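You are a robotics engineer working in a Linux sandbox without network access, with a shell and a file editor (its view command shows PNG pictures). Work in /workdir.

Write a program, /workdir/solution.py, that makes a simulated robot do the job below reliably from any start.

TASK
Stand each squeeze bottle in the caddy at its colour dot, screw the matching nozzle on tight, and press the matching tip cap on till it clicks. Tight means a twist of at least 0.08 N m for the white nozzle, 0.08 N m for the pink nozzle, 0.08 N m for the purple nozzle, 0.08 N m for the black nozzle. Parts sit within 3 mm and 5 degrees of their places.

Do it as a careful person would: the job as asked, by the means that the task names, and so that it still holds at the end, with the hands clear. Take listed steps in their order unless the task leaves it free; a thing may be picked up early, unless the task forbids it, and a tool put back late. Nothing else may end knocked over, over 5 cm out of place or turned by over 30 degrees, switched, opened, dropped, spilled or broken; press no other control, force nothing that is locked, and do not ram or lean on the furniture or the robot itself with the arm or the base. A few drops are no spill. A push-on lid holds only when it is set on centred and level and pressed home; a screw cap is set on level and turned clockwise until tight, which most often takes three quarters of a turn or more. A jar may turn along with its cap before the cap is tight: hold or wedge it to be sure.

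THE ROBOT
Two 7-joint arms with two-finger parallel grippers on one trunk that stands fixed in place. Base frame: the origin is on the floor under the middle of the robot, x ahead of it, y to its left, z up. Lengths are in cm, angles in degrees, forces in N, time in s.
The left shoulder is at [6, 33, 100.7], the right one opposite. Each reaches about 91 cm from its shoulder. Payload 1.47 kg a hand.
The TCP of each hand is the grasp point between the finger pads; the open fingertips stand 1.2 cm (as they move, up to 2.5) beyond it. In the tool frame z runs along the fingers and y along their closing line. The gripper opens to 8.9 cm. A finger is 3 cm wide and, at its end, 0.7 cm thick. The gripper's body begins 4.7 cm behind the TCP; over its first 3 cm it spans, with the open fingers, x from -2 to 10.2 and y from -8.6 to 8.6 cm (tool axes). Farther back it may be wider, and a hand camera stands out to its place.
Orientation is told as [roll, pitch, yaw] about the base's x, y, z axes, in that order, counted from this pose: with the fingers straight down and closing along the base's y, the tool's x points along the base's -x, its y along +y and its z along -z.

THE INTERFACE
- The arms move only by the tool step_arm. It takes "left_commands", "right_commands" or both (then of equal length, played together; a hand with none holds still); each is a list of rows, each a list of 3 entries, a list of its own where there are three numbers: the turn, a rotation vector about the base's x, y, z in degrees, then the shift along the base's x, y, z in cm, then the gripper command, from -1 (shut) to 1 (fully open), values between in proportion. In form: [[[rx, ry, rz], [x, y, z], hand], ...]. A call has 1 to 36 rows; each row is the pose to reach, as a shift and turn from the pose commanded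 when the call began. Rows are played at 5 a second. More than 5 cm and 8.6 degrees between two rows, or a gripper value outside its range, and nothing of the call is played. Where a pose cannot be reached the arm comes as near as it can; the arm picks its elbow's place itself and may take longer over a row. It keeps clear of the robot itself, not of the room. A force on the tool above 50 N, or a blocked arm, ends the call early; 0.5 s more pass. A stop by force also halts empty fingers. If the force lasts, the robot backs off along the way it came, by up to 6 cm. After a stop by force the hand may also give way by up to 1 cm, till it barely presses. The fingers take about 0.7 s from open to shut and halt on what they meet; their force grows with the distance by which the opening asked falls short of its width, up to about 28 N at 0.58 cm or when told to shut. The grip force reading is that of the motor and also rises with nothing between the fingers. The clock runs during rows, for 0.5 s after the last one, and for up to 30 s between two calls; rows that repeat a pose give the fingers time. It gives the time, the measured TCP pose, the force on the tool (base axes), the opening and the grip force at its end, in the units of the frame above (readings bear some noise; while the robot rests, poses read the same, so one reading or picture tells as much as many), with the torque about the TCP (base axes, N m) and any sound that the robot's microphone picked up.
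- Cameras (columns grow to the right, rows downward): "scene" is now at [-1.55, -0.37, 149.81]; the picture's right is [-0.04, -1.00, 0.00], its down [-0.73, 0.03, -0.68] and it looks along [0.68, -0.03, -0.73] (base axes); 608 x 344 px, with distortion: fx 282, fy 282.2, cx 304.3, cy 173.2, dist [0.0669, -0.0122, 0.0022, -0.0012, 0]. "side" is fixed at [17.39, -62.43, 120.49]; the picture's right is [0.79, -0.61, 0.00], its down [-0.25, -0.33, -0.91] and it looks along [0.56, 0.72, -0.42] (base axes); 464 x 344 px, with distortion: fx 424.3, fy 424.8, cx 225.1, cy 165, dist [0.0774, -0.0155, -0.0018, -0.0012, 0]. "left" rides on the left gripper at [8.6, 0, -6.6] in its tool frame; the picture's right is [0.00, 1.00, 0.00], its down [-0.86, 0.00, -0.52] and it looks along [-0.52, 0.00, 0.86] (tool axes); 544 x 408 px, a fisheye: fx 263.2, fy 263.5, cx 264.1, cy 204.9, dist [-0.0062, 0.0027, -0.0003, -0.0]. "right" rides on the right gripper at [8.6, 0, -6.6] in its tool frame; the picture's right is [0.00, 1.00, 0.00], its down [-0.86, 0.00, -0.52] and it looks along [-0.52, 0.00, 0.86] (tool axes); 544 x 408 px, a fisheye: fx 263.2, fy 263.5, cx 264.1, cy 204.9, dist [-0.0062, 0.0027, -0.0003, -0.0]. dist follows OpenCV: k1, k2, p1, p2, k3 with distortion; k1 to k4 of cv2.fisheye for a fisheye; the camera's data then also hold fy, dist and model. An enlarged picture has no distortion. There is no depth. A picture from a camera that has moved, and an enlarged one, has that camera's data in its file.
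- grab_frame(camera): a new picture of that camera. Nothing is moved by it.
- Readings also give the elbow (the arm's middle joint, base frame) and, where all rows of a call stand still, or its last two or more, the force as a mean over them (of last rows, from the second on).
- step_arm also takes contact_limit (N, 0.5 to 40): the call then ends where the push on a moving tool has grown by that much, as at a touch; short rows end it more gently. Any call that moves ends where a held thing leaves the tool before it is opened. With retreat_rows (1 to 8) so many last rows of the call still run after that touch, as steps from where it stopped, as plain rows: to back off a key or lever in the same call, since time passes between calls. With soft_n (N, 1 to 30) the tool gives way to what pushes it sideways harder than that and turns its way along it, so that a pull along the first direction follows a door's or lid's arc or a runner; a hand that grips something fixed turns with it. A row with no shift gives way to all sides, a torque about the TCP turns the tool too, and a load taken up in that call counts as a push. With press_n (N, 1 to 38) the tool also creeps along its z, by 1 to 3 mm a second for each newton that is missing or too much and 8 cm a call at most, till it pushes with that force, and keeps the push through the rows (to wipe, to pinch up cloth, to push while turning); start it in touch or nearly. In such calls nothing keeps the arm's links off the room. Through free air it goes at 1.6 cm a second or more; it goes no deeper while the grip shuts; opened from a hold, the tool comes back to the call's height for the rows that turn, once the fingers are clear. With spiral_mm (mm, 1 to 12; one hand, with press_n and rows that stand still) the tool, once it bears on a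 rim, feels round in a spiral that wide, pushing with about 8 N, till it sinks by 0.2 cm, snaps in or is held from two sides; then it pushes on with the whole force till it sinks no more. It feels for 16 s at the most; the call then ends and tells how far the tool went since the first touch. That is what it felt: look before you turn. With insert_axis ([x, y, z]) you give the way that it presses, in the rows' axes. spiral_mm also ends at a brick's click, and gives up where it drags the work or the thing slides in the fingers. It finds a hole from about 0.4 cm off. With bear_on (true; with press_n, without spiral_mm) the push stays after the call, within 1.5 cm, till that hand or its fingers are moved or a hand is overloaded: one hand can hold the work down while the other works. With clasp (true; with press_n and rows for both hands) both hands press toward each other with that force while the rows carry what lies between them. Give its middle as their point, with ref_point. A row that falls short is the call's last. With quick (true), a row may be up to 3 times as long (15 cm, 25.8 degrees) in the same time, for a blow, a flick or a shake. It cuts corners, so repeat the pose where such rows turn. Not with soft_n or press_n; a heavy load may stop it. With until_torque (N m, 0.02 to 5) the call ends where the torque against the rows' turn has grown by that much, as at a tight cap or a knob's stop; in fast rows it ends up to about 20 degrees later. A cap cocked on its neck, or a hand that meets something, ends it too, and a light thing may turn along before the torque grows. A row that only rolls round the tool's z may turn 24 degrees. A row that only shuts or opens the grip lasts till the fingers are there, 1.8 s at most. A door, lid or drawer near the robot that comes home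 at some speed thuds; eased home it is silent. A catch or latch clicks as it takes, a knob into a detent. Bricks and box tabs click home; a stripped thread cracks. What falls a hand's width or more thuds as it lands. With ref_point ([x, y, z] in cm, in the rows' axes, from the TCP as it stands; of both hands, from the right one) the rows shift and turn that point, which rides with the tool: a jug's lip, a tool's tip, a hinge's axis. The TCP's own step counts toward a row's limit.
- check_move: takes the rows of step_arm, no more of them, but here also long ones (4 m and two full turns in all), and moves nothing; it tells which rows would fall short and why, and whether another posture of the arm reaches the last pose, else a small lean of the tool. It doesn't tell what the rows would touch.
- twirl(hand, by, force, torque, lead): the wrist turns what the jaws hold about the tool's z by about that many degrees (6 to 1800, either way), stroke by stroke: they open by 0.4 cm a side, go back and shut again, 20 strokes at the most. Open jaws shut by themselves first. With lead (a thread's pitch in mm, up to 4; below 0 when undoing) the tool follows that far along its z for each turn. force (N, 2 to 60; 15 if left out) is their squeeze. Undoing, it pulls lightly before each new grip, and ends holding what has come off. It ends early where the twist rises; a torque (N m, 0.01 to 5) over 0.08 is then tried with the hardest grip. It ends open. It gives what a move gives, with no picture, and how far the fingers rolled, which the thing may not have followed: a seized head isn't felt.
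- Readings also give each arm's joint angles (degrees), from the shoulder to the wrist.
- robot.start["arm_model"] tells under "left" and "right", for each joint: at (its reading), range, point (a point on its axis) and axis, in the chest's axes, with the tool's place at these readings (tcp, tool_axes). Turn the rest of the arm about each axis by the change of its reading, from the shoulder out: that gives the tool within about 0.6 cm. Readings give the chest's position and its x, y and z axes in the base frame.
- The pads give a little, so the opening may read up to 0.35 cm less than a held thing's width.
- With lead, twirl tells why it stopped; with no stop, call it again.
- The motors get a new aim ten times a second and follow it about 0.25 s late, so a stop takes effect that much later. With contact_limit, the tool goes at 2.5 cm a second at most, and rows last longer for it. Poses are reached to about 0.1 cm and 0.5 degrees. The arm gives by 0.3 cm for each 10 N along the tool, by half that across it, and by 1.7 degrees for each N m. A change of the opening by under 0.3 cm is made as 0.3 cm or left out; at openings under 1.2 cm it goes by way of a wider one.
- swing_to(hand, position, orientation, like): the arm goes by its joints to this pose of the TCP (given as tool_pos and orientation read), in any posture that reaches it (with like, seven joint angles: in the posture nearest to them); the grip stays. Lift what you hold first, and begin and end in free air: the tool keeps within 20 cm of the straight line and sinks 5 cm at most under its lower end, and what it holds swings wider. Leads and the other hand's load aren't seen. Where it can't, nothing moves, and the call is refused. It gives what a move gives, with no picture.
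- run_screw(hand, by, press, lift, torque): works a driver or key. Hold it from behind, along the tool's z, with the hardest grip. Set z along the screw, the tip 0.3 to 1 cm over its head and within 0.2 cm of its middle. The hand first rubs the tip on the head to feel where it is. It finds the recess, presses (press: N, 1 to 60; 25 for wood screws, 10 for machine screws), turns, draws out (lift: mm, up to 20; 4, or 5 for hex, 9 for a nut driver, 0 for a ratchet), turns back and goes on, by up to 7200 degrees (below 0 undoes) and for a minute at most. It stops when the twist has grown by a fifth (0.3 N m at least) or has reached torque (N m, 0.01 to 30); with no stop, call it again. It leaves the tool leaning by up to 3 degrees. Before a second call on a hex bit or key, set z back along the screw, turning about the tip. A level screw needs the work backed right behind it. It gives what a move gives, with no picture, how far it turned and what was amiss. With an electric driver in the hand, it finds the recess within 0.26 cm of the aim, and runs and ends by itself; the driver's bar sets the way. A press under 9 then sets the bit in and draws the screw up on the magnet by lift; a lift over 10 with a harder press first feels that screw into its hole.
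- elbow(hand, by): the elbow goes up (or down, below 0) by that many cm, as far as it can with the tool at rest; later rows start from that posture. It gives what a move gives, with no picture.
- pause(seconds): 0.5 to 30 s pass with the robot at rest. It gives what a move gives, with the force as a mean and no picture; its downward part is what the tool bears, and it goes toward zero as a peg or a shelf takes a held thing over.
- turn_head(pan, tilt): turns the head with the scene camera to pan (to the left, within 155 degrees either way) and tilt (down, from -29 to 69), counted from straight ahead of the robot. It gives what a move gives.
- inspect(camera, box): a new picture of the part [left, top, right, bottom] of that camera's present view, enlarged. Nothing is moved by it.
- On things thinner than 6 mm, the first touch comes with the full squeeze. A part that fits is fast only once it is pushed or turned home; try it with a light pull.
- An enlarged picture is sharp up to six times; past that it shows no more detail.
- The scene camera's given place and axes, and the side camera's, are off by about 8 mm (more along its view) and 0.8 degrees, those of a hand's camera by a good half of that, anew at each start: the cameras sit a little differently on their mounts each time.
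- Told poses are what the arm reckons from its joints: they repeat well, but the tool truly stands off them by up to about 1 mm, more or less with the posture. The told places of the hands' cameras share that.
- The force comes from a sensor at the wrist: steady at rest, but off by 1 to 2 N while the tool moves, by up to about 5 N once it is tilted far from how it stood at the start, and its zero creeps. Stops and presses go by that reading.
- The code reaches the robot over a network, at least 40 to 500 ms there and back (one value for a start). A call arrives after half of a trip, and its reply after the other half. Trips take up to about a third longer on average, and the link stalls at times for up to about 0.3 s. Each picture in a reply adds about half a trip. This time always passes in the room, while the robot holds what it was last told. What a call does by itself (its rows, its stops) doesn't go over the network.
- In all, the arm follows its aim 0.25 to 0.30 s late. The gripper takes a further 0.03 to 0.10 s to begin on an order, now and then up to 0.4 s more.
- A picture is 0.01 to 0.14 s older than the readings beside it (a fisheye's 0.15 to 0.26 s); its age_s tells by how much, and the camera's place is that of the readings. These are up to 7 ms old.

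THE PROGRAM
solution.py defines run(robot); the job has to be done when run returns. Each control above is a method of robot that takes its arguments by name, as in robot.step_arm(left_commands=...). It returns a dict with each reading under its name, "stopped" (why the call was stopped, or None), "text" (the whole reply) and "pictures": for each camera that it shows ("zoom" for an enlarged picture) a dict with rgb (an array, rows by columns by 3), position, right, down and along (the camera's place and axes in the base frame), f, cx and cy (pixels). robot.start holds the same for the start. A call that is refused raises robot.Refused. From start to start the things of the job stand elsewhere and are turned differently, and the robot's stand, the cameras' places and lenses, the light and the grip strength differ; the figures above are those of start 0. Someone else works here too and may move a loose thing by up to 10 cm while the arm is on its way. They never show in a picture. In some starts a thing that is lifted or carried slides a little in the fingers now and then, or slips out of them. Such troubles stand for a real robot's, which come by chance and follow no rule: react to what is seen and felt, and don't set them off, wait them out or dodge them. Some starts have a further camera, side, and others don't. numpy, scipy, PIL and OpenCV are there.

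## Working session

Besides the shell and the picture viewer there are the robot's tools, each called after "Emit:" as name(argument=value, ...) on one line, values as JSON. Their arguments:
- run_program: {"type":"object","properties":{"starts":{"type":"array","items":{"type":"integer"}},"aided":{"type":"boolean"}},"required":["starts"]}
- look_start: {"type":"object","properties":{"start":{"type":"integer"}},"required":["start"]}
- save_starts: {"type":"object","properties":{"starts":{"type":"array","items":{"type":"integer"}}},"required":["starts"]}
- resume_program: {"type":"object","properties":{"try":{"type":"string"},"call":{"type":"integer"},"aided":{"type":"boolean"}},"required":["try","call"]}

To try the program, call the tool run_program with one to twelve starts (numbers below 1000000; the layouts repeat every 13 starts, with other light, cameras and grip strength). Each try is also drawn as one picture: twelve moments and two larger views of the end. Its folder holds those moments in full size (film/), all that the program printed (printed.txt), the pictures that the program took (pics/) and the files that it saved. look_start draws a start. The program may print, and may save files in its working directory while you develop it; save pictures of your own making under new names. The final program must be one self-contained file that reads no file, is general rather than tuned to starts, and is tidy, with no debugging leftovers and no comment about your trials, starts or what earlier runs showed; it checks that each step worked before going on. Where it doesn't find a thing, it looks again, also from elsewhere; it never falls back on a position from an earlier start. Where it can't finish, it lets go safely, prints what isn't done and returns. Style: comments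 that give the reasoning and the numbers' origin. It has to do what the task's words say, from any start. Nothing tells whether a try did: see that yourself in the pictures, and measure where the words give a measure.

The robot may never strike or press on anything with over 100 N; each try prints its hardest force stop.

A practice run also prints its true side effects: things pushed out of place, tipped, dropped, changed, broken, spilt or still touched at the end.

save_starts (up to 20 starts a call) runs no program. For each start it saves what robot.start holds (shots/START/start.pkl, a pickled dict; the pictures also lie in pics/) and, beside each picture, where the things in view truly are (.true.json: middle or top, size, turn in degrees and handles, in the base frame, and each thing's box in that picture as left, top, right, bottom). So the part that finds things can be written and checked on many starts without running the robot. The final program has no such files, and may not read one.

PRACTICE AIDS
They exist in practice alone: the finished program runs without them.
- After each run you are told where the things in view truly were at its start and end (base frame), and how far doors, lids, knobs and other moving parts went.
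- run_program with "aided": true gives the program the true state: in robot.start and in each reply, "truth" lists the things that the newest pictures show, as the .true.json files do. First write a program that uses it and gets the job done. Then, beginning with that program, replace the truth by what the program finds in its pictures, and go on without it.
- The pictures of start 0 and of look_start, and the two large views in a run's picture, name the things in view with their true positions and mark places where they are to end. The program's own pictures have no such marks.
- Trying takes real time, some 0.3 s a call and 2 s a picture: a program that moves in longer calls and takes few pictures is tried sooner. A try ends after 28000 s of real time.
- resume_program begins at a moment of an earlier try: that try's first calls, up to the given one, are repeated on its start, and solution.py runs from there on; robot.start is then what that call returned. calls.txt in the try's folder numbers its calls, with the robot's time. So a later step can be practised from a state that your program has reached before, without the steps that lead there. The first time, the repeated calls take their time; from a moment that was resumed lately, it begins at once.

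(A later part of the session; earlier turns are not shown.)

```bash
cd /workdir && cat src/d_things.py src/e_scene.py
```

```text
# ---------------------------------------------------------------- the things (sizes measured in close-ups)

TABLE = 74.0            # height of the table top, found by touch
COLOURS = ("white", "pink", "purple", "black")
FLAT = np.eye(3)[:2]


def rounded(half, height, r):
    corner = r * np.array([heading(a) * math.cos(e) + UP * math.sin(e) for a in (0, 30, 60, 90) for e in (0, .5, 1, 1.57)])
    corner += [half - r, half - r, height / 2 - r]
    return Piece(np.vstack([corner * s for s in itertools.product((-1, 1), repeat=3)]) + UP * height / 2)


class Kind:
    """A kind of part. Its frame has the origin in the middle of its base and z along its axis."""

    def __init__(self, name, level, radius, length, shape):
        self.name, self.level, self.radius, self.length, self.shape = name, level, radius, length, shape
        self.middle = UP * length / 2

    def resting(self, xy, az, tilt):
        """Its pose on the table with its middle over xy: upright (tilt 0), lying (90) or upside down (180)."""
        R = rot(UP * az) @ rot([0, tilt, 0])
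        return pose(R, np.r_[xy[:2], TABLE + (self.radius if tilt == 90 else self.length / 2)] - R @ self.middle)


BOTTLE = Kind("bottle", 0, 1.85, 7.6, [rounded(1.85, 6.0, 0.39), lathe((1.25, 5.5), (1.25, 6.1)),
                                       lathe((0.81, 5.5), (0.81, 7.6)), lathe((0.69, 7.6))])
NOZZLE = Kind("nozzle", 1, 1.28, 3.5, [lathe((1.29, 0), (1.29, 1.43), (1.19, 1.61)), lathe((0.56, 1), (0.56, 2.4)),
                                       lathe((0.3, 2), (0.3, 3.1), (0.18, 3.5))])
CAP = Kind("tip cap", 2, 0.65, 1.65, [lathe((0.625, 0.05), (0.625, 1.47), (0.5, 1.65)), lathe((0.69, 0), (0.57, 0.6))])

# The caddy's frame lies on the table under its middle, with y across it, from the dots toward the pockets.
CADDY_TOP = 3.08
POCKETS = [np.array([x, 0.755, 0.8]) for x in (-9, -3, 3, 9)]         # middles of the pockets' floors
DOTS = [np.array([x, -2.5, CADDY_TOP]) for x in (-9, -3, 3, 9)]
CADDY_MARKS = [cuboid(p[0] + np.array([-1.95, 1.95]), p[1] + np.array([-1.95, 1.95]), [CADDY_TOP]) for p in POCKETS]
CADDY_MARKS += [lathe((0.845, CADDY_TOP), at=d[:2]) for d in DOTS]
CADDY_BODY = [cuboid((-12.5, 12.5), (-3.75, 3.75), (0, CADDY_TOP))]


def finger_shape(width):
    """Both fingers in the tool frame: each a blade with a pad inside and a rib outside."""
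    def plate(half, ys, end, r):
        rim = [(half - r + r * math.cos(a), end - r + r * math.sin(a)) for a in np.linspace(0, 1.57, 5)] + [(half, tip - 4.5)]
        return Piece([(side * x, y, z) for x, z in rim for y in ys for side in (-1, 1)])

    tip, shape = tip_reach(width), []
    for s in (-1, 1):
        y = s * (width / 2 + np.array([0, 0.21, 0.3, 0.71, 1.41]))
        shape += [plate(1.465, y[[0, 2]], tip - 0.137, 0.28), plate(1.57, y[[1, 3]], tip, 0.36),
                  cuboid((-0.75, 0.75), y[[2, 4]], (tip - 4.5, tip - 1.12))]
    return shape


def knuckles(width):
    """What hides the view behind the fingers: their links and the palm."""
    tip, half = tip_reach(width), width / 2
    return [cuboid((-2, 2), (s * (half - 0.05), s * 9), (-9, tip - 3.05)) for s in (-1, 1)] + [cuboid((-2.2, 2.2), (-6, 6), (-12, -4.4))]


def tilt_of(T):
    return 90 * round(math.acos(np.clip(T[2, 2], -1, 1)) / (math.pi / 2))


# ---------------------------------------------------------------- telling things by colour and outline

def tints(rgb, wood):
    """Masks of the colours, judged against the table's wood so that the light's cast and strength drop out.
    In log ratios to green, wood stays within 0.04 of zero; white reads (red -0.11, blue 0.18), black the same but
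    three times darker, pink (0.85, 0.7), purple (0.2, 0.8) and the caddy (0.15, -0.17)."""
    r, light, b = np.moveaxis(np.log((rgb + 8) / (wood + 8)), -1, 0)
    red, blue = r - light, b - light
    grey = (blue - red > 0.16) & (blue < 0.42) & (np.abs(red + 0.09) < 0.16) & (blue > 0.06)
    return {"white": grey & (light > -0.6),
            "black": (grey & (light < -0.6)) | ((light < -1.15) & (np.hypot(red, blue) < 0.4)),
            "pink": (red > 0.36) & (blue > 0.33) & (red > 0.62 * blue),
            "purple": (blue > 0.44) & (red > -0.1) & (red < 0.62 * blue),
            "caddy": (red - blue > 0.17) & (blue < -0.05) & (red > 0.04) & (red < 0.4),
            "wood": (np.hypot(red, blue) < 0.11) & (light > -0.9)}


def silhouette(view, T, shape):
    mask = np.zeros(view.rgb.shape[:2], np.uint8)
    for piece in shape:
        uv = view.project(apply(T, piece.points))
        cv2.fillConvexPoly(mask, cv2.convexHull(np.rint(uv * 8).astype(np.int32)), 1, shift=3)
    return mask


def grown(mask, pixels):
    return cv2.dilate(mask, np.ones((2 * int(pixels) + 1,) * 2, np.uint8)) > 0


def match(view, mask, T, kind):
    """How well a part at T explains a colour's mask: the share of it that is covered, less what spills round it."""
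    inside = silhouette(view, T, kind.shape)
    around = grown(inside, max(2, 0.3 * kind.radius * view.scale(T[:3, 3])))
    covered = np.count_nonzero(mask & (inside > 0))
    in_picture = view.shows(view.project(apply(T, np.vstack([piece.points for piece in kind.shape])))).all()
    return in_picture * (2 * covered - np.count_nonzero(mask & around)) / max(1, np.count_nonzero(inside))


def recognise(view, mask, kind, spot, screens=()):
    """The resting pose near `spot` in which a part of this kind best explains the picture, and a score up to 1."""
    def blurred(image):
        return cv2.GaussianBlur(image.astype(np.float32), (0, 0), max(1.0, 0.12 * view.scale(spot)))

    seen, guesses = blurred(mask) - 0.4, []
    step = 30 if kind is BOTTLE else 20
    for az, tilt in [(a, 0) for a in range(0, 90, 22 if kind is BOTTLE else 90)] + [(a, 90) for a in range(0, 360, step)]:
        # Slide this guess's silhouette over the mask to where it covers it best.
        T = kind.resting(spot, az, tilt)
        middle, inside = apply(T, kind.middle), silhouette(view, T, kind.shape)
        x, y, w, h = cv2.boundingRect(inside)
        if w * h:
            reach = int(0.45 * kind.length * view.scale(spot)) + 2
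            window = np.pad(seen, reach)[y:y + h + 2 * reach, x:x + w + 2 * reach]
            _, cover, _, at = cv2.minMaxLoc(cv2.matchTemplate(window, inside[y:y + h, x:x + w].astype(np.float32), cv2.TM_CCORR))
            guesses.append((cover, az, tilt, view.locate(view.project(middle) + at - reach, middle[2])))
    guesses.sort(key=lambda g: -g[0])
    chosen = [g for g in guesses if not g[2]][:2] + [g for g in guesses if g[2]][:2]
    if kind is CAP:         # its two ends look nearly alike
        chosen += [(0, az + 180, 180 - tilt, xy) for _, az, tilt, xy in chosen]
    results = [(0.0, None)]
    for _, az, tilt, xy in chosen:
        turns = [UP * 22] if kind is BOTTLE or tilt == 90 else []
        T, edges = fit(kind.resting(xy, az, tilt), [(view, kind.shape, screens)], FLAT * 0.3 * kind.radius ** 0.5, turns, kind.middle)
        results.append((0.6 * edges + 0.4 * match(view, mask, T, kind), T))
    return max(results, key=lambda r: r[0])


# ---------------------------------------------------------------- the table as last seen

CELL = 0.125            # cm to a cell of the maps seen from above
MAP = np.array([40.0, -50.0])
MAP_CELLS = (440, 840)


def block(T, half_x, half_y, top, rounding=0.0):
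    """An upright obstacle: x, y, turn, half sizes, the radius of its corners, and the height of its top."""
    return [T[0, 3], T[1, 3], azimuth(T[:3, 0] + T[:3, 2]), half_x, half_y, rounding, top]


def region(x0, x1, y0, y1, top):
    return [(x0 + x1) / 2, (y0 + y1) / 2, 0, (x1 - x0) / 2, (y1 - y0) / 2, 0, top]


def part_blocks(kind, T):
    base = T[2, 3]
    if tilt_of(T) == 90:
        return [block(shifted(T, T[:3, :3] @ kind.middle), kind.length / 2, kind.radius, base + kind.radius)]
    if kind is BOTTLE:
        return [block(T, 1.85, 1.85, base + 6.1, 0.39), block(T, 0.9, 0.9, base + 7.6, 0.9)]
    if kind is NOZZLE:
        return [block(T, 1.3, 1.3, base + 1.6, 1.3), block(T, 0.56, 0.56, base + 3.5, 0.56)]
    return [block(T, 0.69, 0.69, base + 1.65, 0.69)]


def is_at(b, spot):
    """Whether this block stands for the part at that spot, and for nothing larger."""
    return spot is not None and math.dist(b[:2], spot[:2]) < 1.5 and b[3] * b[4] < 8


def clearance(centres, radii, blocks):
    """The smallest gap between each set of balls (the last but one axis of `centres`) and the blocks."""
    x, y, turn, half_x, half_y, rounding, top = np.asarray(blocks, np.float32).T
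    centres = np.asarray(centres, np.float32)[..., None, :]
    dx, dy, dz = centres[..., 0] - x, centres[..., 1] - y, centres[..., 2] - top
    cos, sin = np.cos(np.radians(turn)), np.sin(np.radians(turn))
    a, b = np.abs(dx * cos + dy * sin) - half_x + rounding, np.abs(dy * cos - dx * sin) - half_y + rounding
    flat = np.hypot(a.clip(0), b.clip(0)) + np.maximum(a, b).clip(max=0) - rounding
    gap = np.hypot(flat.clip(0), dz.clip(0)) + np.maximum(flat, dz).clip(max=0)
    return (gap.min(-1) - radii).min(-1)


def from_above(view, image, z):
    """The image as a map of the plane at height z: rows go along x, columns along y."""
    cells = np.moveaxis(np.indices(MAP_CELLS), 0, -1) * CELL + MAP
    uv = view.project(np.dstack([cells, np.full(MAP_CELLS, z)]))
    return sample(image.astype(np.float32), uv) * view.shows(uv, 0)


def blobs(mask):
    """Each patch of a map as a rectangle: its pose on the table, half sizes and area."""
    for contour in cv2.findContours(mask.astype(np.uint8), cv2.RETR_EXTERNAL, cv2.CHAIN_APPROX_SIMPLE)[0]:
        xy, size, turn = cv2.minAreaRect((contour[:, 0, ::-1] * CELL + MAP).astype(np.float32))
        yield pose(rot(UP * turn), [*xy, TABLE]), np.array(size) / 2 + CELL / 2, cv2.contourArea(contour) * CELL ** 2


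class Scene:
    def __init__(self):
        self.front = self.left = self.caddy = None      # the table's edges (x, y) and the caddy's pose
        self.pocket = {}                                # colour: the number of the pocket behind its dot
        self.built = {colour: [] for colour in COLOURS}     # colour: the (kind, pose) of what is in place
        self.bottles = {}                               # colour: the pose of a bottle that is still loose
        self.litter = []                                # blocks for all else that is on the table
        self.view = self.masks = self.clutter = None

    def blocks(self, without=None, near=None):
        """All obstacles but the parts of colour `without` that stand in the caddy, or the loose thing at `near`."""
        robot = [region(-25, 22, -45, 45, 75), region(-10, 8, -9, 9, 165)]          # its trunk and its head's post
        if self.caddy is None:
            return robot + [region(44, 130, -150, 150, TABLE + 9), region(44, 130, 24, 150, 91.5),
                            region(60, 130, 30, 150, 106), region(80, 130, -150, 150, 125)]
        # The counter stands 2 cm from the table, 17 cm higher, with handles in front and taller things further back.
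        # The leaflet leans away from just behind the caddy.
        front, left = self.front, self.left
        fixed = [region(front, 130, -150, left, TABLE), region(front - 2, 130, left + 1.8, 150, 91.5),
                 region(front - 5, 130, left + 7, 150, 88), region(front + 14, 130, left + 9, 150, 106),
                 block(self.caddy, 12.5, 3.75, TABLE + 3.2)]
        fixed += [block(shifted(self.caddy, self.caddy[:3, 1] * (20 + back)), 28, 20, top) for back, top in ((4.5, 84), (6, 125))]
        loose = [b for b in self.litter + [b for T in self.bottles.values() for b in part_blocks(BOTTLE, T)] if not is_at(b, near)]
        built = [b for colour, parts in self.built.items() if colour != without for part in parts for b in part_blocks(*part)]
        return robot + fixed + loose + built

    def take(self, colour, spot):
        """Note that the part at this spot has left the table."""
        self.bottles = {c: T for c, T in self.bottles.items() if c != colour}
        self.litter = [b for b in self.litter if not is_at(b, spot)]

    def standing(self):
        """What is in the caddy, as things that may hide others."""
        return [(T, kind.shape) for parts in self.built.values() for kind, T in parts]

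    def seat(self, colour):
        return self.caddy @ pose(np.eye(3), POCKETS[self.pocket[colour]])

    def find_caddy(self, view, masks):
        patch = cv2.morphologyEx(from_above(view, masks["caddy"], TABLE + CADDY_TOP), cv2.MORPH_CLOSE, np.ones((9, 9)))
        starts = [] if self.caddy is None else [self.caddy]
        for T, half, _ in blobs(patch > 0.5):
            if 10.5 < half.max() < 15 and 2.8 < half.min() < 6:
                T = T if half[0] > half[1] else T @ pose(rot(UP * 90), np.zeros(3))
                starts.append(T if T[0, 1] > 0 else T @ pose(rot(UP * 180), np.zeros(3)))
        for T in starts:
            T, score = fit(T, [(view, CADDY_MARKS, self.standing())], FLAT * 1.3, [UP * 4])
            if score > 0.5:
                break
        else:
            raise Trouble("the caddy is not in sight")
        if not self.pocket:
            discs = [silhouette(view, T, [lathe((0.6, d[2]), at=d[:2])]) > 0 for d in DOTS]
            share = np.array([[masks[colour][disc].mean() for disc in discs] for colour in COLOURS])
            order = max(itertools.permutations(range(4)), key=lambda o: share[range(4), o].sum())
            if np.sort(share[range(4), order])[1] < 0.4:
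                raise Trouble("the caddy's dots cannot be told apart")
            self.pocket = dict(zip(COLOURS, order))
        if self.caddy is not None and np.abs(T - self.caddy).max() > 0.5:           # moved, with all that is in it
            carry = T @ np.linalg.inv(self.caddy)
            self.built = {colour: [(kind, carry @ at) for kind, at in parts] for colour, parts in self.built.items()}
        return T

    def update(self, view, wood, blind):
        """Read a picture of the whole table; `blind` marks where the hand is in the way."""
        masks = {name: mask & ~blind for name, mask in tints(view.smooth, wood).items()}
        top = from_above(view, masks["wood"], TABLE) > 0.5
        if self.caddy is None:
            top = cv2.morphologyEx(top.astype(np.uint8), cv2.MORPH_OPEN, np.ones((9, 9)))
            rows, columns = np.flatnonzero(top.sum(1) * CELL > 15), np.flatnonzero(top.sum(0) * CELL > 10)
            if not len(rows) or not len(columns):
                raise Trouble("the table is not in sight")
            self.front, self.left = MAP + CELL * np.array([rows[0], columns[-1]])
        self.caddy = self.find_caddy(view, masks)
        taken = sum(silhouette(view, T, shape) for T, shape in [(self.caddy, CADDY_MARKS), *self.standing()])
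        taken = grown(taken, 2) | blind
        self.view, self.masks = view, {colour: masks[colour] & ~taken for colour in COLOURS}
        self.bottles, self.clutter = {}, False
        for colour in COLOURS:
            if not self.built[colour]:
                T = self.best(BOTTLE, colour, lambda spot: recognise(view, self.masks[colour], BOTTLE, spot), 0.5)
                if T is not None:
                    self.bottles[colour] = T
        for T in self.bottles.values():
            taken |= grown(silhouette(view, T, BOTTLE.shape), 2)
        self.masks = {colour: mask & ~taken for colour, mask in self.masks.items()}
        taken |= grown(silhouette(view, self.caddy, CADDY_BODY), 2) & ~np.any(list(self.masks.values()), axis=0)
        other = (from_above(view, ~masks["wood"] & ~taken, TABLE) > 0.5) & self.table_map(0.5)
        other = cv2.morphologyEx(other.astype(np.uint8), cv2.MORPH_OPEN, np.ones((5, 5)))
        patches, _ = ndimage.label(other)
        self.clutter = grown((other * (np.bincount(patches.ravel())[patches] * CELL ** 2 > 40)).astype(np.uint8), 1 / CELL)
        # Heights go by size: tip caps, nozzles, and the cups, rack and tray. Stains are too small, or pass for caps.
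        self.litter = [block(T, *(half + 0.25), TABLE + (1.7 if area < 3.2 else 3.6 if area < 11 else 4.7), min(half.min() * 0.6, 1))
                       for T, half, area in blobs(other) if area > 0.7]

    def table_map(self, border):
        """Where the table is, in front of the leaflet."""
        x, y = np.indices(MAP_CELLS) * CELL + MAP[:, None, None]
        behind = (x - self.caddy[0, 3]) * self.caddy[0, 1] + (y - self.caddy[1, 3]) * self.caddy[1, 1]
        return (x > self.front + border) & (y < self.left - border) & (behind < 3.75)

    def best(self, kind, colour, examine, enough):
        """Examine the patches of this colour that stand out most at the part's size; the best pose, if good enough."""
        z = TABLE + kind.length * (0.6 if kind is BOTTLE else 0.4)
        patch = from_above(self.view, self.masks[colour], z) * self.table_map(0)
        size = kind.radius * 0.8 / CELL
        peaks = cv2.GaussianBlur(patch, (0, 0), size) - cv2.GaussianBlur(patch, (0, 0), 2 * size)
        peaks *= np.where(self.clutter, 0.3, 1)         # the rack and the gloves have white patches too
        found = (enough, None)
        for _ in range(6):
            _, height, _, at = cv2.minMaxLoc(peaks)
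            if height < 0.08 or found[0] > enough + 0.15:
                break
            found = max(found, examine(np.r_[MAP + CELL * np.array(at[::-1]), z]), key=lambda result: result[0])
            cv2.circle(peaks, at, int(2.2 * kind.radius / CELL), 0, -1)
        return found[1]
```

```bash
cd /workdir && cat src/a_geom.py src/b_arm.py src/c_fit.py
```

```text
import itertools
import math
import warnings

import cv2
import numpy as np
from scipy import ndimage, sparse, spatial
from scipy.spatial.transform import Rotation

UP = np.array([0.0, 0.0, 1.0])
DOWN = np.diag([-1.0, 1.0, -1.0])       # the tool's axes at orientation [0, 0, 0]


class Trouble(Exception):
    """A step did not work; the caller looks again and decides what comes next."""


# ---------------------------------------------------------------- poses (cm, degrees)

def unit(v):
    return v / np.linalg.norm(v, axis=-1, keepdims=True)


def rot(v):
    return Rotation.from_rotvec(np.radians(np.asarray(v, float))).as_matrix()


def rotvec(R):
    return np.degrees(Rotation.from_matrix(R).as_rotvec())


def pose(R, p):
    T = np.eye(4)
    T[:3, :3], T[:3, 3] = R, p
    return T


def apply(T, points):
    return np.asarray(points, float) @ T[:3, :3].T + T[:3, 3]


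def shifted(T, d):
    return pose(T[:3, :3], T[:3, 3] + d)


def turned(T, v, about):
    R = rot(v)
    return pose(R @ T[:3, :3], R @ (T[:3, 3] - about) + about)


def between(A, B, s):
    v = rotvec(B[:3, :3] @ A[:3, :3].T)
    return pose(rot(v * s) @ A[:3, :3], A[:3, 3] + (B[:3, 3] - A[:3, 3]) * s)


def heading(az):
    return np.array([math.cos(math.radians(az)), math.sin(math.radians(az)), 0.0])


def azimuth(v):
    return math.degrees(math.atan2(v[1], v[0]))


def wrap(angle, period=360.0):
    return (angle + period / 2) % period - period / 2


def tool_axes(az, lean):
    """Fingers closing level, the camera toward azimuth az, the fingers leaning that way from straight down."""
    return rot([0, 0, az]) @ rot([0, -lean, 0]) @ np.diag([1.0, -1.0, -1.0])


def spin(axis, degrees):
    """Rotation matrices about the y (1) or z (2) axis for an array of angles."""
    a = np.radians(degrees)
    i, j = (2, 0) if axis == 1 else (0, 1)
    R = np.zeros(np.shape(a) + (3, 3))
    R[..., axis, axis] = 1
    R[..., i, i] = R[..., j, j] = np.cos(a)
    R[..., j, i], R[..., i, j] = np.sin(a), -np.sin(a)
    return R


# ---------------------------------------------------------------- the arm's geometry

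FULL_OPEN = 8.9


def tip_reach(width):
    """How far the fingertips stand beyond the TCP: they swing on 5.5 cm links, 1.2 cm when open, 2.5 at most."""
    return math.sqrt(5.5 ** 2 - (width / 2 - 0.87) ** 2) - 2.98


def hand_balls(width):
    """The hand as balls (x, y, z, radius) in the tool frame, measured in pictures of it."""
    tip, half = tip_reach(width), width / 2
    balls = [(9.2, 0, -7.5, 2.5), (6.5, 0, -8.6, 1.0), (4.3, 0, -9.5, 1.0),         # camera on its stalk
             (-4.8, 0, -9.2, 2.1), (-4.8, 0, -11.2, 2.1),                           # box on the other side
             (0, 0, -15, 4.6), (0, 0, -6.5, 2.3)]
    for s in (-1, 1):
        balls += [(x, s * (half + 0.35), tip - z, 0.36) for x in (-1.2, 0, 1.2) for z in (0.36, 1.5, 2.8)]
        balls += [(0, s * (half + 0.7), tip - z, 0.75) for z in (1.7, 3.0)]
        balls += [(0, s * (half + 0.9), tip - 4.3, 1.3), (0, s * (half + 1.8), tip - 5.5, 1.3),
                  (0, s * (half + 3.1), tip - 6.8, 1.4), (0, s * 3, -6.5, 2.3), (0, s * 1.5, -10.5, 3.9),
                  (0, s * 4, -14.5, 1.8), (1.2, s * 4, -5.5, 1.1), (-1.2, s * 4, -5.5, 1.1)]
    return np.array(balls, float)


class Kinematics:
    """A seven-joint arm whose joints turn about z, y, z, y, z, y, z when it stands stretched upward."""

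    def __init__(self, start, hand):
        model = start["arm_model"][hand]
        chest = pose(np.array(start["chest axes"]).T, start["chest position"])
        R, t, points, axes = np.eye(3), np.zeros(3), [], []
        for point, axis, angle in zip(model["point"], model["axis"], model["at"]):      # back to all joints at zero
            points.append(R @ point + t)
            axes.append(R @ unit(np.array(axis)))
            R = rot(-angle * axes[-1]) @ R
            t = points[-1] - R @ point
        self.sign = np.sign(np.sum(axes, axis=1))
        self.shoulder = apply(chest, points[0])
        self.upper = (points[3] - points[0]) * [1, 0, 1]
        self.fore = (points[5] - points[3]) * [1, 0, 1]
        self.wrist = (R @ model["tcp"] + t - points[5]) * [1, 0, 1]
        self.tool = np.round(R @ np.array(model["tool_axes"]).T)
        self.low, self.high = np.array(model["range"]).T
        # Folded further than this, the hand and its camera come near the arm's own links.
        self.high[3], self.low[5], self.high[5] = 150, -55, 135
        # The elbow is kept above the arm, where it is clear of the table and the trunk.
        self.low[:3], self.high[[0, 2]] = (-125, -75, -125), 125

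    def links(self, q):
        """For postures q (n by 7): each link's turn, and the places of the elbow, the wrist and the TCP."""
        q = np.atleast_2d(q) * self.sign
        R = list(itertools.accumulate((spin(2 - i % 2, q[:, i]) for i in range(7)), np.matmul))
        elbow = self.shoulder + R[2] @ self.upper
        wrist = elbow + R[3] @ self.fore
        return R, elbow, wrist, wrist + R[5] @ self.wrist

    def tool_pose(self, q):
        R, _, _, tcp = self.links(q)
        return pose(R[6][0] @ self.tool, tcp[0])

    def balls(self, q):
        """Centres (n by m by 3) and radii of balls that cover the arm from its elbow to its wrist; and the tool's
        axes and place."""
        R, elbow, wrist, tcp = self.links(q)
        parts = [(R[3], elbow, [(0, 6.5, 0, 6), (0, -5, 0, 6), (-4, 6.5, 4, 5.7), (-7.7, 6, 8, 6), (-6, 0, 6, 6), (-7.7, 3, 14, 6),
                                (-7.7, 0, 20, 5.5)]),
                 (R[4], wrist, [(0, 4, 0, 4.5), (0, -4, 0, 4.5), (0, 2, -7, 5), (0, -2, -7, 5)]),
                 (R[5], wrist, [(-7.6, 0, -0.5, 4.8), (-7.6, 0, 5, 4.4)])]
        centres = [np.einsum("nij,mj->nmi", turn, np.array(b)[:, :3]) + at[:, None] for turn, at, b in parts]
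        return np.concatenate(centres, axis=1), np.array([b[3] for part in parts for b in part[2]]), R[6] @ self.tool, tcp

    def slack(self, q):
        """Degrees to the nearest joint limit."""
        return np.minimum(q - self.low, self.high - q).min(axis=-1)

    def postures(self, T):
        """All postures for the tool pose T, sampled over the last joint."""
        q7 = np.arange(-168.0, 169.0, 3.0)
        R6 = T[:3, :3] @ self.tool.T @ spin(2, -q7)
        w = T[:3, 3] - R6 @ self.wrist - self.shoulder
        a, b = np.linalg.norm(self.upper), np.linalg.norm(self.fore)
        straight = math.atan2(self.upper[0], self.upper[2]) - math.atan2(self.fore[0], self.fore[2])
        with np.errstate(invalid="ignore", divide="ignore"):
            q4 = np.degrees(straight + np.arccos((np.sum(w * w, 1) - a * a - b * b) / (2 * a * b)))
            # The forearm keeps a fixed angle to the shoulder-wrist line, and stands square to joint 6.
            w3, f3 = unit(self.upper + spin(1, q4) @ self.fore), spin(1, q4) @ UP
            cos = np.sum(w3 * f3, 1, keepdims=True)
            n3, w, y6 = unit(f3 - cos * w3), unit(w), R6[:, :, 1]
            along = np.sum(y6 * w, 1, keepdims=True)
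            e1 = unit(y6 - along * w)
            c = -cos * along / np.sqrt((1 - cos ** 2) * (1 - along ** 2))
            found = []
            for side in (-1, 1):
                n = c * e1 + side * np.sqrt(1 - c * c) * np.cross(w, e1)
                R3 = np.stack([w, n, np.cross(w, n)], 2) @ np.stack([w3, n3, np.cross(w3, n3)], 1)
                M = np.swapaxes(R3 @ spin(1, q4), 1, 2) @ R6
                q5, q6 = np.arctan2(-M[:, 0, 1], M[:, 1, 1]), np.arctan2(-M[:, 2, 0], M[:, 2, 2])
                for s in (-1, 1):
                    q123 = [np.arctan2(s * R3[:, 1, 2], s * R3[:, 0, 2]), s * np.arccos(R3[:, 2, 2]),
                            np.arctan2(s * R3[:, 2, 1], -s * R3[:, 2, 0])]
                    found.append(np.column_stack([*np.degrees(q123), q4, *np.degrees([q5, q6]), q7]) * self.sign)
            q = np.vstack(found)
            return q[(self.slack(q) > 6) & (q[:, 3] > math.degrees(straight) + 12)]

    def follow(self, q, T):
        """The posture after a straight move from q to T with the least joint motion, as the arm's own control does."""
        for _ in range(60):
            R, elbow, wrist, tcp = (x if isinstance(x, list) else x[0] for x in self.links(q))
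            error = np.r_[T[:3, 3] - tcp, 20 * np.radians(rotvec(T[:3, :3] @ (R[6][0] @ self.tool).T))]
            if np.abs(error).max() < 0.03:
                return q if self.slack(q) > 2 else None
            axes = np.array([R[i][0][:, 2 - i % 2] for i in range(7)]) * self.sign[:, None]
            at = np.array([self.shoulder] * 3 + [elbow, wrist, wrist, tcp])
            J = np.vstack([np.cross(axes, tcp - at).T, 20 * axes.T])
            dq = np.degrees(J.T @ np.linalg.solve(J @ J.T + 0.5 * np.eye(6), error))
            q = q + dq * min(1.0, 8 / np.abs(dq).max())
        return None


# ---------------------------------------------------------------- fitting shapes to pictures

class View:
    """An enlarged, hence undistorted, picture with its camera's pose (axes: right, down, along)."""

    def __init__(self, picture, camera):
        self.rgb = picture["rgb"].astype(np.float32)
        self.smooth = cv2.GaussianBlur(self.rgb, (0, 0), 0.9)
        self.f, self.centre = picture["f"], np.array([picture["cx"], picture["cy"]])
        self.camera = camera

    @property
    def eye(self):
        return self.camera[:3, 3]

    def project(self, points):
        p = (np.asarray(points) - self.eye) @ self.camera[:3, :3]
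        return self.centre + self.f * p[..., :2] / np.maximum(p[..., 2:], 0.5)

    def locate(self, uv, z):
        """The point at height z that is seen at this pixel."""
        ray = self.camera[:3, :3] @ np.r_[(uv - self.centre) / self.f, 1]
        return self.eye + ray * (z - self.eye[2]) / ray[2]

    def shows(self, uv, border=3):
        return np.all((uv > border) & (uv < np.array(self.rgb.shape[1::-1]) - 1 - border), axis=-1)

    def scale(self, point):
        """Pixels to the centimetre at that point."""
        return self.f / ((point - self.eye) @ self.camera[:3, 2])


def sample(image, uv):
    return cv2.remap(image, uv.astype(np.float32), None, cv2.INTER_LINEAR, borderMode=cv2.BORDER_REPLICATE)


class Piece:
    """A convex piece of a thing. A flat one stands for a rim or a mark, and hides nothing."""

    def __init__(self, points):
        self.points = np.array(points, float)
        flat = np.ptp(self.points, axis=0).min() < 1e-6
        self.planes = None if flat else np.unique(spatial.ConvexHull(self.points).equations.round(4), axis=0)

    def hides(self, eye, points):
        if self.planes is None:
            return np.zeros(len(points), bool)
        normals, offsets = self.planes[:, :3].T, self.planes[:, 3] + 0.012      # shrunk, so as not to hide its own rims
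        a, b = eye @ normals + offsets, points @ normals + offsets
        t = a / (a - b + 1e-12)
        return np.where(a > b, t, 0).max(1).clip(0) < np.where(a > b, 1, t).min(1).clip(max=1)


def lathe(*rings, at=(0, 0)):
    """A turned piece from its (radius, height) rings."""
    return Piece([np.r_[at, z] + r * heading(a) for r, z in rings for a in range(0, 360, 10)])


def cuboid(xs, ys, zs):
    return Piece(list(itertools.product(xs, ys, zs)))


def outline(view, T, shape, screens=()):
    """Points, in the shape's own frame, on the visible outlines of its pieces, and their outward normals in the
    picture. `screens` are (pose, shape) pairs that may stand in the way."""
    points, normals = [], []
    step = np.ptp(view.project(apply(T, np.vstack([p.points for p in shape]))), axis=0).max().clip(70, 500) / 70
    for piece in shape:
        uv = view.project(apply(T, piece.points))
        loop = cv2.convexHull(uv.astype(np.float32), returnPoints=False)[:, 0]
        sides = uv[np.roll(loop, -1)] - uv[loop]
        ends = np.r_[0, np.cumsum(np.linalg.norm(sides, axis=1))]
        s = np.arange(step / 2, ends[-1], step)
        i = np.searchsorted(ends, s) - 1
        share = ((s - ends[i]) / (ends[i + 1] - ends[i]))[:, None]
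        points.append((1 - share) * piece.points[loop[i]] + share * piece.points[np.roll(loop, -1)[i]])
        normals.append(unit(sides[i])[:, ::-1] * [1, -1])
    points, normals = np.vstack(points), np.vstack(normals)
    world = apply(T, points)
    seen = view.shows(view.project(world))
    for at, pieces in [(T, shape), *screens]:
        back = np.linalg.inv(at)
        eye, there = apply(back, view.eye), apply(back, world)
        for piece in pieces:
            seen[seen] = ~piece.hides(eye, there[seen])
    return points[seen], normals[seen]


def edges_across(view, uv, normals, reach):
    """Along each normal, at whole pixels from -reach to reach: how clear an edge lies there (0 to 1), and exactly where."""
    t = np.arange(-reach - 2, reach + 3)
    line = uv[:, None] + t[:, None] * normals[:, None]
    beside = normals[:, None, ::-1] * [1.5, -1.5]
    left, middle, right = (sample(view.smooth, line + k * beside) for k in (-1, 0, 1))
    mean = (left + middle + right) / 3
    across = np.linalg.norm(mean[:, 2:] - mean[:, :-2], axis=-1) / 2
    slant = np.linalg.norm(right - left, axis=-1)[:, 2:-2] / 3
    a, b, c = across[:, :-2], across[:, 1:-1], across[:, 2:]
    # Contrast counts against the brightness there, since edges on dark things are fainter.
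    strength = (b - slant).clip(0) / (1.2 + mean[:, 2:-2].mean(-1) / 50)
    clear = np.where((b > a) & (b >= c), strength ** 2 / (1 + strength ** 2), 0)
    return clear, t[2:-2] + (0.5 * (c - a) / (2 * b - a - c + 1e-6)).clip(-0.5, 0.5)


def fit(T, sights, shifts, turns=(), pivot=(0, 0, 0)):
    """Move a shape from pose T till its outline lies on edges. `sights` are (view, shape, screens). It may move by
    about each of the `shifts` (vectors, cm) and `turns` (rotation vectors, degrees, about the shape's point `pivot`)
    either way. Returns the pose, and how much of the outline lies on an edge (0 to 1)."""
    ways = np.array([np.r_[s, 0, 0, 0] for s in shifts] + [np.r_[0, 0, 0, r] for r in turns], float)
    n, pivot = len(ways), apply(T, pivot)
    trials = np.random.default_rng(0).uniform(-1, 1, (min(4000, 14 ** n), n))

    def moved(x):
        return shifted(turned(T, x @ ways[:, 3:], pivot), x @ ways[:, :3])

    def measure(x, spread):
        """How far each outline point moves along its normal with each freedom (pixels), and the edges near it."""
        now, parts = moved(x), []
        for view, shape, screens in sights:
            points, normals = outline(view, now, shape, screens)
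            if len(points):
                uv = view.project(apply(now, points))
                J = [np.sum((view.project(apply(moved(x + d), points)) - uv) * normals, 1) * 100 for d in np.eye(n) / 100]
                parts.append((view, uv, normals, np.array(J).T))
        if sum(len(p[1]) for p in parts) < 20:
            return None
        J = np.vstack([p[3] for p in parts])
        reach = int(min(150, spread * np.abs(J).sum(1).max())) + 5
        clear, where = zip(*(edges_across(*p[:3], reach) for p in parts))
        return J, reach, np.vstack(clear), np.vstack(where)

    x = np.zeros(n)
    # First a vote among many poses in a shrinking range, which stray edges cannot lead off ...
    for spread in (1.0, 0.5, 0.25, 0.1):
        found = measure(x, spread)
        if found is None:
            return T, 0.0
        J, reach, clear, _ = found
        slack = max(1.2, spread * np.linalg.norm(J, axis=1).mean() * len(trials) ** (-1 / n))
        t = np.arange(-int(2 * slack) - 1, int(2 * slack) + 2)
        near = np.max([np.roll(clear, k, 1) * math.exp(-0.5 * (k / slack) ** 2) for k in t], axis=0)
        steps = np.vstack([np.zeros(n), trials * spread])
        cells = np.rint(steps @ J.T + reach).astype(int).clip(0, 2 * reach)
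        votes = near[np.arange(len(J)), cells].mean(1) - 0.03 * np.sum((x + steps) ** 2, 1)
        x = x + steps[votes.argmax()]
    # ... then least squares on the nearest edges.
    for slack in (2.5, 1.8, 1.3, 1.3):
        found = measure(x, 0)
        if found is None:
            return T, 0.0
        J, _, clear, where = found
        weights = clear * np.exp(-0.5 * (where / slack) ** 2)
        weight, miss = weights.max(1), where[np.arange(len(J)), weights.argmax(1)]
        x = x + np.linalg.solve((J.T * weight) @ J + 20 * np.eye(n), J.T @ (weight * miss) - 20 * x)
    return moved(x), weight.mean()
```

```bash
cd /workdir && cat t9.py src/x_log.py ev.py lg.sh ed.py lib.py
```

```text
exec(open('lib.py').read())
def layout(s):
    th={}
    for f in glob.glob(f'shots/{s}/pics/*.true.json'):
        for t in json.load(open(f))['things']: th.setdefault(t['name'],[]).append(t)
    return th
def park_pose(h):
    s=1 if h=='left' else -1; return pose(tool_axes(20*s,15),[33,48*s,110])
def sim(s,seed):
    rng=np.random.default_rng(seed); st=pickle.load(open(f'shots/{s}/start.pkl','rb')); th=layout(s)
    kins={h:Kinematics(st,h) for h in ('right','left')}; sc=Scene(); cup=max(th['green dosing cup'],key=lambda t:t['centre'][1])['centre']
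    sc.front=cup[0]-6.2; sc.left=cup[1]+52.3; c=th['bottle caddy'][0]; sc.caddy=pose(rot(UP*c['yaw']),[*c['centre'][:2],74]); sc.pocket=dict(zip(COLOURS,range(4)))
    fixed=[region(cup[0]-2.5,cup[0]+2.5,-90,cup[1]+2.5,78.7),region(cup[0]+4.5,cup[0]+11,-90,cup[1]-1,78.7),region(cup[0]+13,cup[0]+36,-90,cup[1]-.5,78.7)]
    parts={}
    for k,n in ((BOTTLE,'squeeze bottle'),(NOZZLE,'nozzle'),(CAP,'tip cap')):
        for col in COLOURS:
            t=th[f'{col} {n}'][0]; parts[k,col]=k.resting(t['centre'],t['yaw']+180*rng.integers(2)*(t['tilt']>45),0 if t['tilt']<45 else 90)
    def refresh():
        sc.bottles={c:T for (k,c),T in parts.items() if k is BOTTLE}
        sc.litter=fixed+[block(shifted(T,T[:3,:3]@k.middle),(k.length/2 if tilt_of(T)==90 else k.radius)+.3,k.radius+.3,74+(3.6 if k is NOZZLE else 1.7),.6) for (k,c),T in parts.items() if k is not BOTTLE]
    P=Planner(sc,kins); refresh(); q={h:Room(kins[h],sc.blocks(),8.9).stances([park_pose(h)])[0][1] for h in kins}; log=[]; at='right'
    def go(h,goal,stances,opening,blocks,held=None):
        t=time.time(); room=Room(kins[h],blocks,opening,held); hops=room.route(q[h],goal,stances,held is not None)
        if hops is None: q[h]=stances[0][1]; return 'NOROUTE'
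        tcp=kins[h].links(np.array(hops))[3]; z0=max(kins[h].links(q[h])[3][0,2],goal[2,3]); q[h]=hops[-1]
        return f'{len(hops)}'+(f'^{tcp[:,2].max()-z0:.0f}' if held and tcp[:,2].max()-z0>1.5 else '')
    def use(h):
        nonlocal at
        if h!=at:
            r=go(at,park_pose(at),Room(kins[at],sc.blocks(),8.9).stances([park_pose(at)]),5,sc.blocks()); at=h
            if r=='NOROUTE': log.append('NOPARK')
    for k in (BOTTLE,NOZZLE,CAP):
        todo=list(COLOURS); n=0
        while todo and n<9:
            n+=1; refresh(); t=time.time(); bl={c:sc.blocks(near=apply(parts[k,c],k.middle)) for c in todo}
            plans={c:P.direct(k,c,parts[k,c],bl[c],at) for c in todo}; c=min(todo,key=lambda c:plans[c][0]); T=parts[k,c]
            if plans[c][0]<math.inf:
                cost,h,tool,op,stn=plans[c]; use(h); r1=go(h,shifted(tool,UP*HOVER),stn,op,sc.blocks()); grip=pinched(k,tool,T)
                del parts[k,c]; refresh(); q[h]=kins[h].follow(q[h],shifted(tool,UP*3)); pl=P.placings(h,k,c,grip)
                for goal,stn in sorted(pl,key=lambda w:effort(q[h],w[1]))[:1]:
                    q0=q[h]; ps=approach(goal@np.linalg.inv(grip)); r2=go(h,ps[0],stn,2*k.radius,sc.blocks(),(k,grip))
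                    if r2!='NOROUTE': break
                    q[h]=q0
                for T2 in ps[1:3]: q[h]=kins[h].follow(q[h],T2) if r2!='NOROUTE' else q[h]
                sc.built[c].append((k,goal)); todo.remove(c); lam=math.degrees(math.acos(-grip[2,2]))
                log.append(f'{c[:2]}{k.name[0]}:{h[0]}{cost:.0f}/l{lam:.0f}/{r1},{r2}'+('n' if op<2*k.radius+1 else ''))
                if k is NOZZLE:
                    r=P.strokes(c,goal[:3,3]-UP*.6,h)
                    if not r: log.append('NOSTROKE')
                    else:
                        h,lean,az,sw,stn=r; use(h); log.append(f'[{h[0]} l{lean} {az}>{sw} {go(h,shifted(pinch(NOZZLE,goal[:3,3]-UP*.6,az,lean),UP*HOVER),stn,3.6,sc.blocks())}]')
                    sc.built[c][-1]=(k,shifted(goal,-UP*.75))
            else:
                for c in todo:
                    r=P.detour(k,c,parts[k,c],bl[c])
                    if r: break
                if not r: log.append(f'STUCK {k.name} {todo}'); break
                h,tool,op,stn,rest=r; use(h); r1=go(h,shifted(tool,UP*HOVER),stn,op,sc.blocks()); grip=pinched(k,tool,parts[k,c]); q[h]=kins[h].follow(q[h],shifted(tool,UP*3))
                tl,stn=min(P.settings(h,k,rest,grip,bl[c]),key=lambda w:effort(q[h],w[1]))
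                r2=go(h,shifted(tl,UP*HOVER),stn,2*k.radius,bl[c],(k,grip)); parts[k,c]=rest
                log.append(f'MOVE {c[:2]}{k.name[0]}:{h[0]}/{r1},{r2}/{time.time()-t:.0f}s')
    return log
if __name__=='__main__':
    for s in map(int,sys.argv[2:]):
        t=time.time(); log=sim(s,int(sys.argv[1])); print(s,f'{time.time()-t:.0f}s',' '.join(log),flush=True)


# ================= dev layer (never in the final file)
import pickle, time, sys, os, copy, traceback
np.set_printoptions(precision=2,suppress=True,linewidth=200)
EV=[]; LOG=open('log.txt','w'); TR={}; N=[0]; T0=time.time(); LIMIT=[int(x) for x in open('/workdir/limit.txt').read().split()]
def log(*a): print(f'{N[0]:4d}',*a,file=LOG,flush=True)
_print=print
def print(*a,**k):
    if 'file' not in k: log('>>>',*a)
    _print(*a,**k)
def tkey(t): return (t['centre'],t['yaw'],t['tilt'],t['foot_top_z'])
class Proxy:
    def __init__(s,r): s.r=r; s.Refused=r.Refused; s.start=r.start; s.note(r.start)
    def note(s,r):
        for t in r.get('truth') or []:
            if any(k in t['name'] for k in ('squeeze','nozzle','tip cap','caddy')): TR[t['name']]=t
    def __getattr__(s,name):
        def call(**k):
            N[0]+=1
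            if N[0]>LIMIT[0] or time.time()-T0>LIMIT[1]: raise SystemError('dev limit')
            try: r=getattr(s.r,name)(**k)
            except s.Refused as e: log(name,'REFUSED',str(e)[:200]); raise
            s.note(r); s.last=r; h=k.get('hand') or k.get('camera') or ('left' if 'left_commands' in k else 'right')
            EV.append(('call',N[0],name,{a:b for a,b in k.items() if 'commands' not in a},{a:b for a,b in r.items() if a not in('pictures',)}))
            extra=[l[:170] for l in r['text'].split('\n') if l and not l.startswith(('left_','right_','chest','head','t:','right joints','left joints','stops so','truth'))]
            if name!='inspect':
                g=lambda n:np.array(r[f'{h}_{n}'])
                log(f"{r['t']:.0f}s",name[:2],h[0],len(k.get(h+'_commands',[])),g('tool_pos'),'w',g('grip_width'),'F',np.array(r.get(h+'_mean force',g('contact_force'))),'Mz',g('wrist_torque')[2],
                    ('dq %.0f'%np.abs(g('joint angles')-k['like']).max()) if 'like' in k else '',{a:b for a,b in k.items() if a in('contact_limit','until_torque')} or '',extra or '')
            return r
        return call
_zoom=Arm.zoom
def zoom(s,box,camera):
    v=_zoom(s,box,camera); v.n=N[0]; EV.append(('view',N[0],camera.copy(),s.T.copy(),s.width,s.hand,s.robot.last.get('truth'))); v.truth=s.robot.last.get('truth') or []
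    return v
Arm.zoom=zoom
_fit=fit
def fit(T,sights,shifts,turns=(),pivot=(0,0,0)):
    R,sc=_fit(T,sights,shifts,turns,pivot); fr=sys._getframe(1); who=fr.f_code.co_name; shape=sights[0][1]
    kind=next((k for k in (BOTTLE,NOZZLE,CAP) if k.shape is shape),None); nm=kind.name if kind else 'caddy' if shape is CADDY_MARKS else 'finger'
    if who!='recognise':
        EV.append(('fit',N[0],who,nm,T,R,sc,[(v.n,[(a,[p.points for p in ps]) for a,ps in scr]) for v,_,scr in sights],np.array(shifts),np.array(turns),pivot))
        log('   fit',who,nm,'%.2f'%sc,'moved %.2f %.1f'%apart(T,R),terr(sights[-1][0],kind,R) if nm!='finger' else '')
    return R,sc
def terr(v,kind,T):
    mid=apply(T,kind.middle) if kind else T[:3,3]+UP*1.6
    ts=[t for t in v.truth if (kind.name if kind else 'caddy') in t['name']]
    if not ts: return ''
    t=min(ts,key=lambda t:math.dist(t['centre'],mid)); tilt=math.degrees(math.acos(np.clip(T[2,2],-1,1)))
    return f"{t['name']} err {mid-t['centre']} tilt {tilt:.1f}/{t['tilt']} yaw {wrap(azimuth(T[:3,0] if tilt<45 else T[:3,2])-t['yaw'],90):.1f}"
_rec=recognise
def recognise(view,mask,kind,spot,screens=()):
    sc,T=_rec(view,mask,kind,spot,screens); EV.append(('rec',view.n,kind.name,spot,sc,T)); log('   rec',view.n,kind.name,spot,'%.2f'%sc,terr(view,kind,T) if T is not None else '')
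    return sc,T
KINDS={k.name:k for k in (BOTTLE,NOZZLE,CAP)}
def state(j):
    sc=j.scene
    return dict(n=N[0],start=j.start0,arm=j.arm.hand,arms={h:(a.mount,a.opening,a.held and (a.held[0].name,a.held[1])) for h,a in j.arms.items()},wood=j.wood,tight=set(j.tight),
        scene=copy.deepcopy({k:v for k,v in vars(sc).items() if k not in('view','masks','built','clutter')}),built={c:[(k.name,T) for k,T in p] for c,p in sc.built.items()})
def wrapm(name):
    f=getattr(Job,name)
    def g(j,*a,**k):
        if name in('survey','screw'): EV.append(('state',N[0],name,state(j)))
        log('==',name,*[getattr(x,'name',x) for x in a if isinstance(x,(str,Kind,int))]); t=time.time()
        try: return f(j,*a,**k)
        except Trouble: raise
        except Exception: log(traceback.format_exc()); raise
    setattr(Job,name,g)
for _n in ('survey','pick','place','screw','put_down','park','let_go'): wrapm(_n)
_init=Job.__init__
def init(j,robot):
    st=None
    if 'arm_model' not in robot.start:
        tr,n=open('/workdir/resume.txt').read().split()[:2]
        st=[e[3] for e in pickle.load(open(f'/workdir/runs/{tr}/ev.pkl','rb')) if e[0]=='state' and e[1]==int(n)][-1]
        robot.start={**st['start'],**robot.start,'pictures':st['start']['pictures']}; N[0]=st['n']
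    _init(j,robot); j.start0={k:robot.start[k] for k in('arm_model','chest axes','chest position')}
    j.start0['pictures']={h:{**robot.start['pictures'][h],'rgb':np.broadcast_to(np.uint8(0),(408,544,1))} for h in('left','right')}
    if st:
        j.arm=j.arms[st['arm']]; j.wood=st['wood']; j.tight=st['tight']; vars(j.scene).update(st['scene']); j.scene.built={c:[(KINDS[k],T) for k,T in p] for c,p in st['built'].items()}
        for h,(m,o,held) in st['arms'].items(): a=j.arms[h]; a.mount=m; a.opening=o; a.held=held and (KINDS[held[0]],held[1])
        j.work=lambda:[j.fit_all(k) for k in (BOTTLE,NOZZLE,CAP)]
Job.__init__=init
_run=run
def run(robot):
    t=time.time()
    try: _run(Proxy(robot))
    finally:
        pickle.dump(EV,open('ev.pkl','wb')); print(f'{N[0]} calls, {time.time()-t:.0f}s real, cpu {time.process_time():.0f}s')
exec(open('/workdir/lib.py').read())
def load(run):
    global EV,RUN,CALLS; RUN=run; EV=pickle.load(open(f'/workdir/runs/{run}/ev.pkl','rb')); CALLS={e[1]:e for e in EV if e[0]=='call'}; return EV
def state(n): return [e[3] for e in EV if e[0]=='state' and e[1]<=n][-1]
KINDS={k.name:k for k in (BOTTLE,NOZZLE,CAP)}
def scene_at(n):
    st=state(n); sc=Scene(); vars(sc).update(st['scene']); sc.built={c:[(KINDS[k],T) for k,T in p] for c,p in st['built'].items()}
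    return sc,{h:Kinematics(st['start'],h) for h in ('left','right')},st
def view(n):
    e=[e for e in EV if e[0]=='view' and e[1]==n][0]; off=min(CALLS)-1 if False else 0
    f=f'/workdir/runs/{RUN}/pics/{n:03d}_zoom'; p=json.load(open(f+'.json')); p['rgb']=np.array(Image.open(f+'.png').convert('RGB'))
    v=View(p,e[2]); v.T,v.width,v.hand,v.truth=e[3:7]; v.n=n; return v
def qs(n,h): return np.array(CALLS[n][4][h+'_joint angles'])
def fits(a=0,b=1e9): return [e for e in EV if e[0]=='fit' and a<=e[1]<=b]
SH={'caddy':CADDY_MARKS,**{k:v.shape for k,v in KINDS.items()}}
def drawfit(e,s=1,gamma=.7):
    n,scr=e[7][-1]; return draw(view(n),[(e[5],SH[e[3]],[(a,[Piece(p) for p in ps]) for a,ps in scr])],s,gamma)
#!/bin/sh
# lg.sh RUN FROM TO : compact log
awk -v a=$2 -v b=$3 '$1>=a && $1<=b' /workdir/runs/$1/log.txt | sed 's/ F \[/F[/; s/   */ /g; s/(\(right\|left\) hand): the//; s/; the commanded.*//; s/{.until_torque.: /UT/; s/{.contact_limit.: /CL/; s/ squeeze//' | cut -c1-${4:-170}
def edit(f,*pairs):
    f='/workdir/'+f; s=open(f).read()
    for a,b in pairs:
        if isinstance(a,tuple):
            i=s.index(a[0]); j=s.index(a[1],i) if a[1] else len(s); s=s[:i]+b+s[j:]
        else:
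            assert a in s,(f,a); s=s.replace(a,b)
    open(f,'w').write(s)
import pickle, glob, json, time, sys
from PIL import Image
for f in sorted(glob.glob('/workdir/src/[a-v]_*.py')): exec(compile(open(f).read(),f,'exec'))
np.set_printoptions(precision=2,suppress=True,linewidth=170)
import dev
def told(p): return pose(np.array([p['right'],p['down'],p['along']]).T,p['position'])
def draw(view,items,s=1,gamma=1.0):
    im=(255*(view.rgb/255)**gamma).astype(np.uint8); im=cv2.resize(im,None,fx=s,fy=s,interpolation=cv2.INTER_CUBIC)
    for T,shape,screens,*col in items:
        p,n=outline(view,T,shape,screens); uv=view.project(apply(T,p))
        for u,v in ((uv+.5)*s-.5).round().astype(int): im[v:v+1+(s>1),u:u+1+(s>1)]=col[0] if col else (0,255,0)
    return im
def sheet(ims,out,cols=3,texts=None,size=None):
    if size: ims=[cv2.resize(i,(size,size*i.shape[0]//i.shape[1]),interpolation=cv2.INTER_AREA) for i in ims]
    h=max(i.shape[0] for i in ims); w=max(i.shape[1] for i in ims)
    M=np.zeros((h*-(-len(ims)//cols),w*min(cols,len(ims)),3),np.uint8)
    for k,i in enumerate(ims):
        y,x=k//cols*h,k%cols*w; M[y:y+i.shape[0],x:x+i.shape[1]]=i
        if texts: cv2.putText(M,texts[k],(x+3,y+13),0,0.42,(255,255,0),1,cv2.LINE_AA)
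    Image.fromarray(M).save(out)
from scipy import optimize
def outline_idx(view,T,shape,screens=(),step=5):
    out=[];base=np.r_[0,np.cumsum([len(p.points) for p in shape])]; A=[];B=[];S=[];Nn=[]
    for k,piece in enumerate(shape):
        uv=view.project(apply(T,piece.points)); loop=cv2.convexHull(uv.astype(np.float32),returnPoints=False)[:,0]
        sides=uv[np.roll(loop,-1)]-uv[loop]; ends=np.r_[0,np.cumsum(np.linalg.norm(sides,axis=1))]
        s=np.arange(step/2,ends[-1],step); i=np.searchsorted(ends,s)-1
        A+=[base[k]+loop[i]];B+=[base[k]+np.roll(loop,-1)[i]];S+=[(s-ends[i])/(ends[i+1]-ends[i])];Nn+=[unit(sides[i])[:,::-1]*[1,-1]]
    A,B,S,Nn=np.concatenate(A),np.concatenate(B),np.concatenate(S)[:,None],np.vstack(Nn)
    P=np.vstack([p.points for p in shape]); world=apply(T,P[A]*(1-S)+P[B]*S); seen=view.shows(view.project(world))
    for at,pieces in [(T,shape),*screens]:
        back=np.linalg.inv(at); eye,there=apply(back,view.eye),apply(back,world)
        for piece in pieces: seen[seen]=~piece.hides(eye,there[seen])
    return A[seen],B[seen],S[seen],Nn[seen]
def bundle(build,g,sig,obs,Ts,tsig,slacks=(8,6,4,3,2,2,1.5,1.5)):
    """obs: (pose index, view, arg, screens); build(g,arg)->list of point arrays"""
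    g=np.array(g,float); g0=g.copy(); ng=len(g); Ts=list(Ts); sig=np.array(sig,float)
    for slack in slacks:
        H=np.diag(np.r_[1/sig**2,np.tile(1/np.array(tsig,float)**2,len(Ts))]); b=np.zeros(len(H)); b[:ng]=(g0-g)/sig**2; ws=[];rs=[]
        for k,view,arg,screens in obs:
            T=Ts[k]; A,B,S,Nn=outline_idx(view,T,[Piece(p) for p in build(g,arg)],screens)
            def uvs(g,T):
                P=np.vstack(build(g,arg)); return view.project(apply(T,P[A]*(1-S)+P[B]*S))
            uv=uvs(g,T); J=[np.sum((uvs(g+d,T)-uv)*Nn,1)*1e3 for d in np.eye(ng)*1e-3]
            J+=[np.sum((uvs(g,shifted(turned(T,d[3:],T[:3,3]),d[:3]))-uv)*Nn,1)*1e3 for d in np.eye(6)*1e-3]
            J=np.array(J).T; clear,where=edges_across(view,uv,Nn,int(3*slack)+2)
            W=clear*np.exp(-.5*(where/slack)**2); w=W.max(1); m=where[np.arange(len(J)),W.argmax(1)]
            ix=np.r_[np.arange(ng),ng+6*k+np.arange(6)]; H[np.ix_(ix,ix)]+=(J.T*w)@J; b[ix]+=J.T@(w*m); ws+=[w];rs+=[m]
        x=np.linalg.solve(H,b); g+=x[:ng]
        Ts=[shifted(turned(T,d[3:],T[:3,3]),d[:3]) for T,d in zip(Ts,x[ng:].reshape(-1,6))]
        w=np.concatenate(ws);r=np.concatenate(rs)
    print('score',w.mean().round(3),'rms',np.sqrt((w*r*r).sum()/w.sum()).round(2))
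    return g,np.sqrt(np.diag(np.linalg.inv(H)))[:ng],Ts
```

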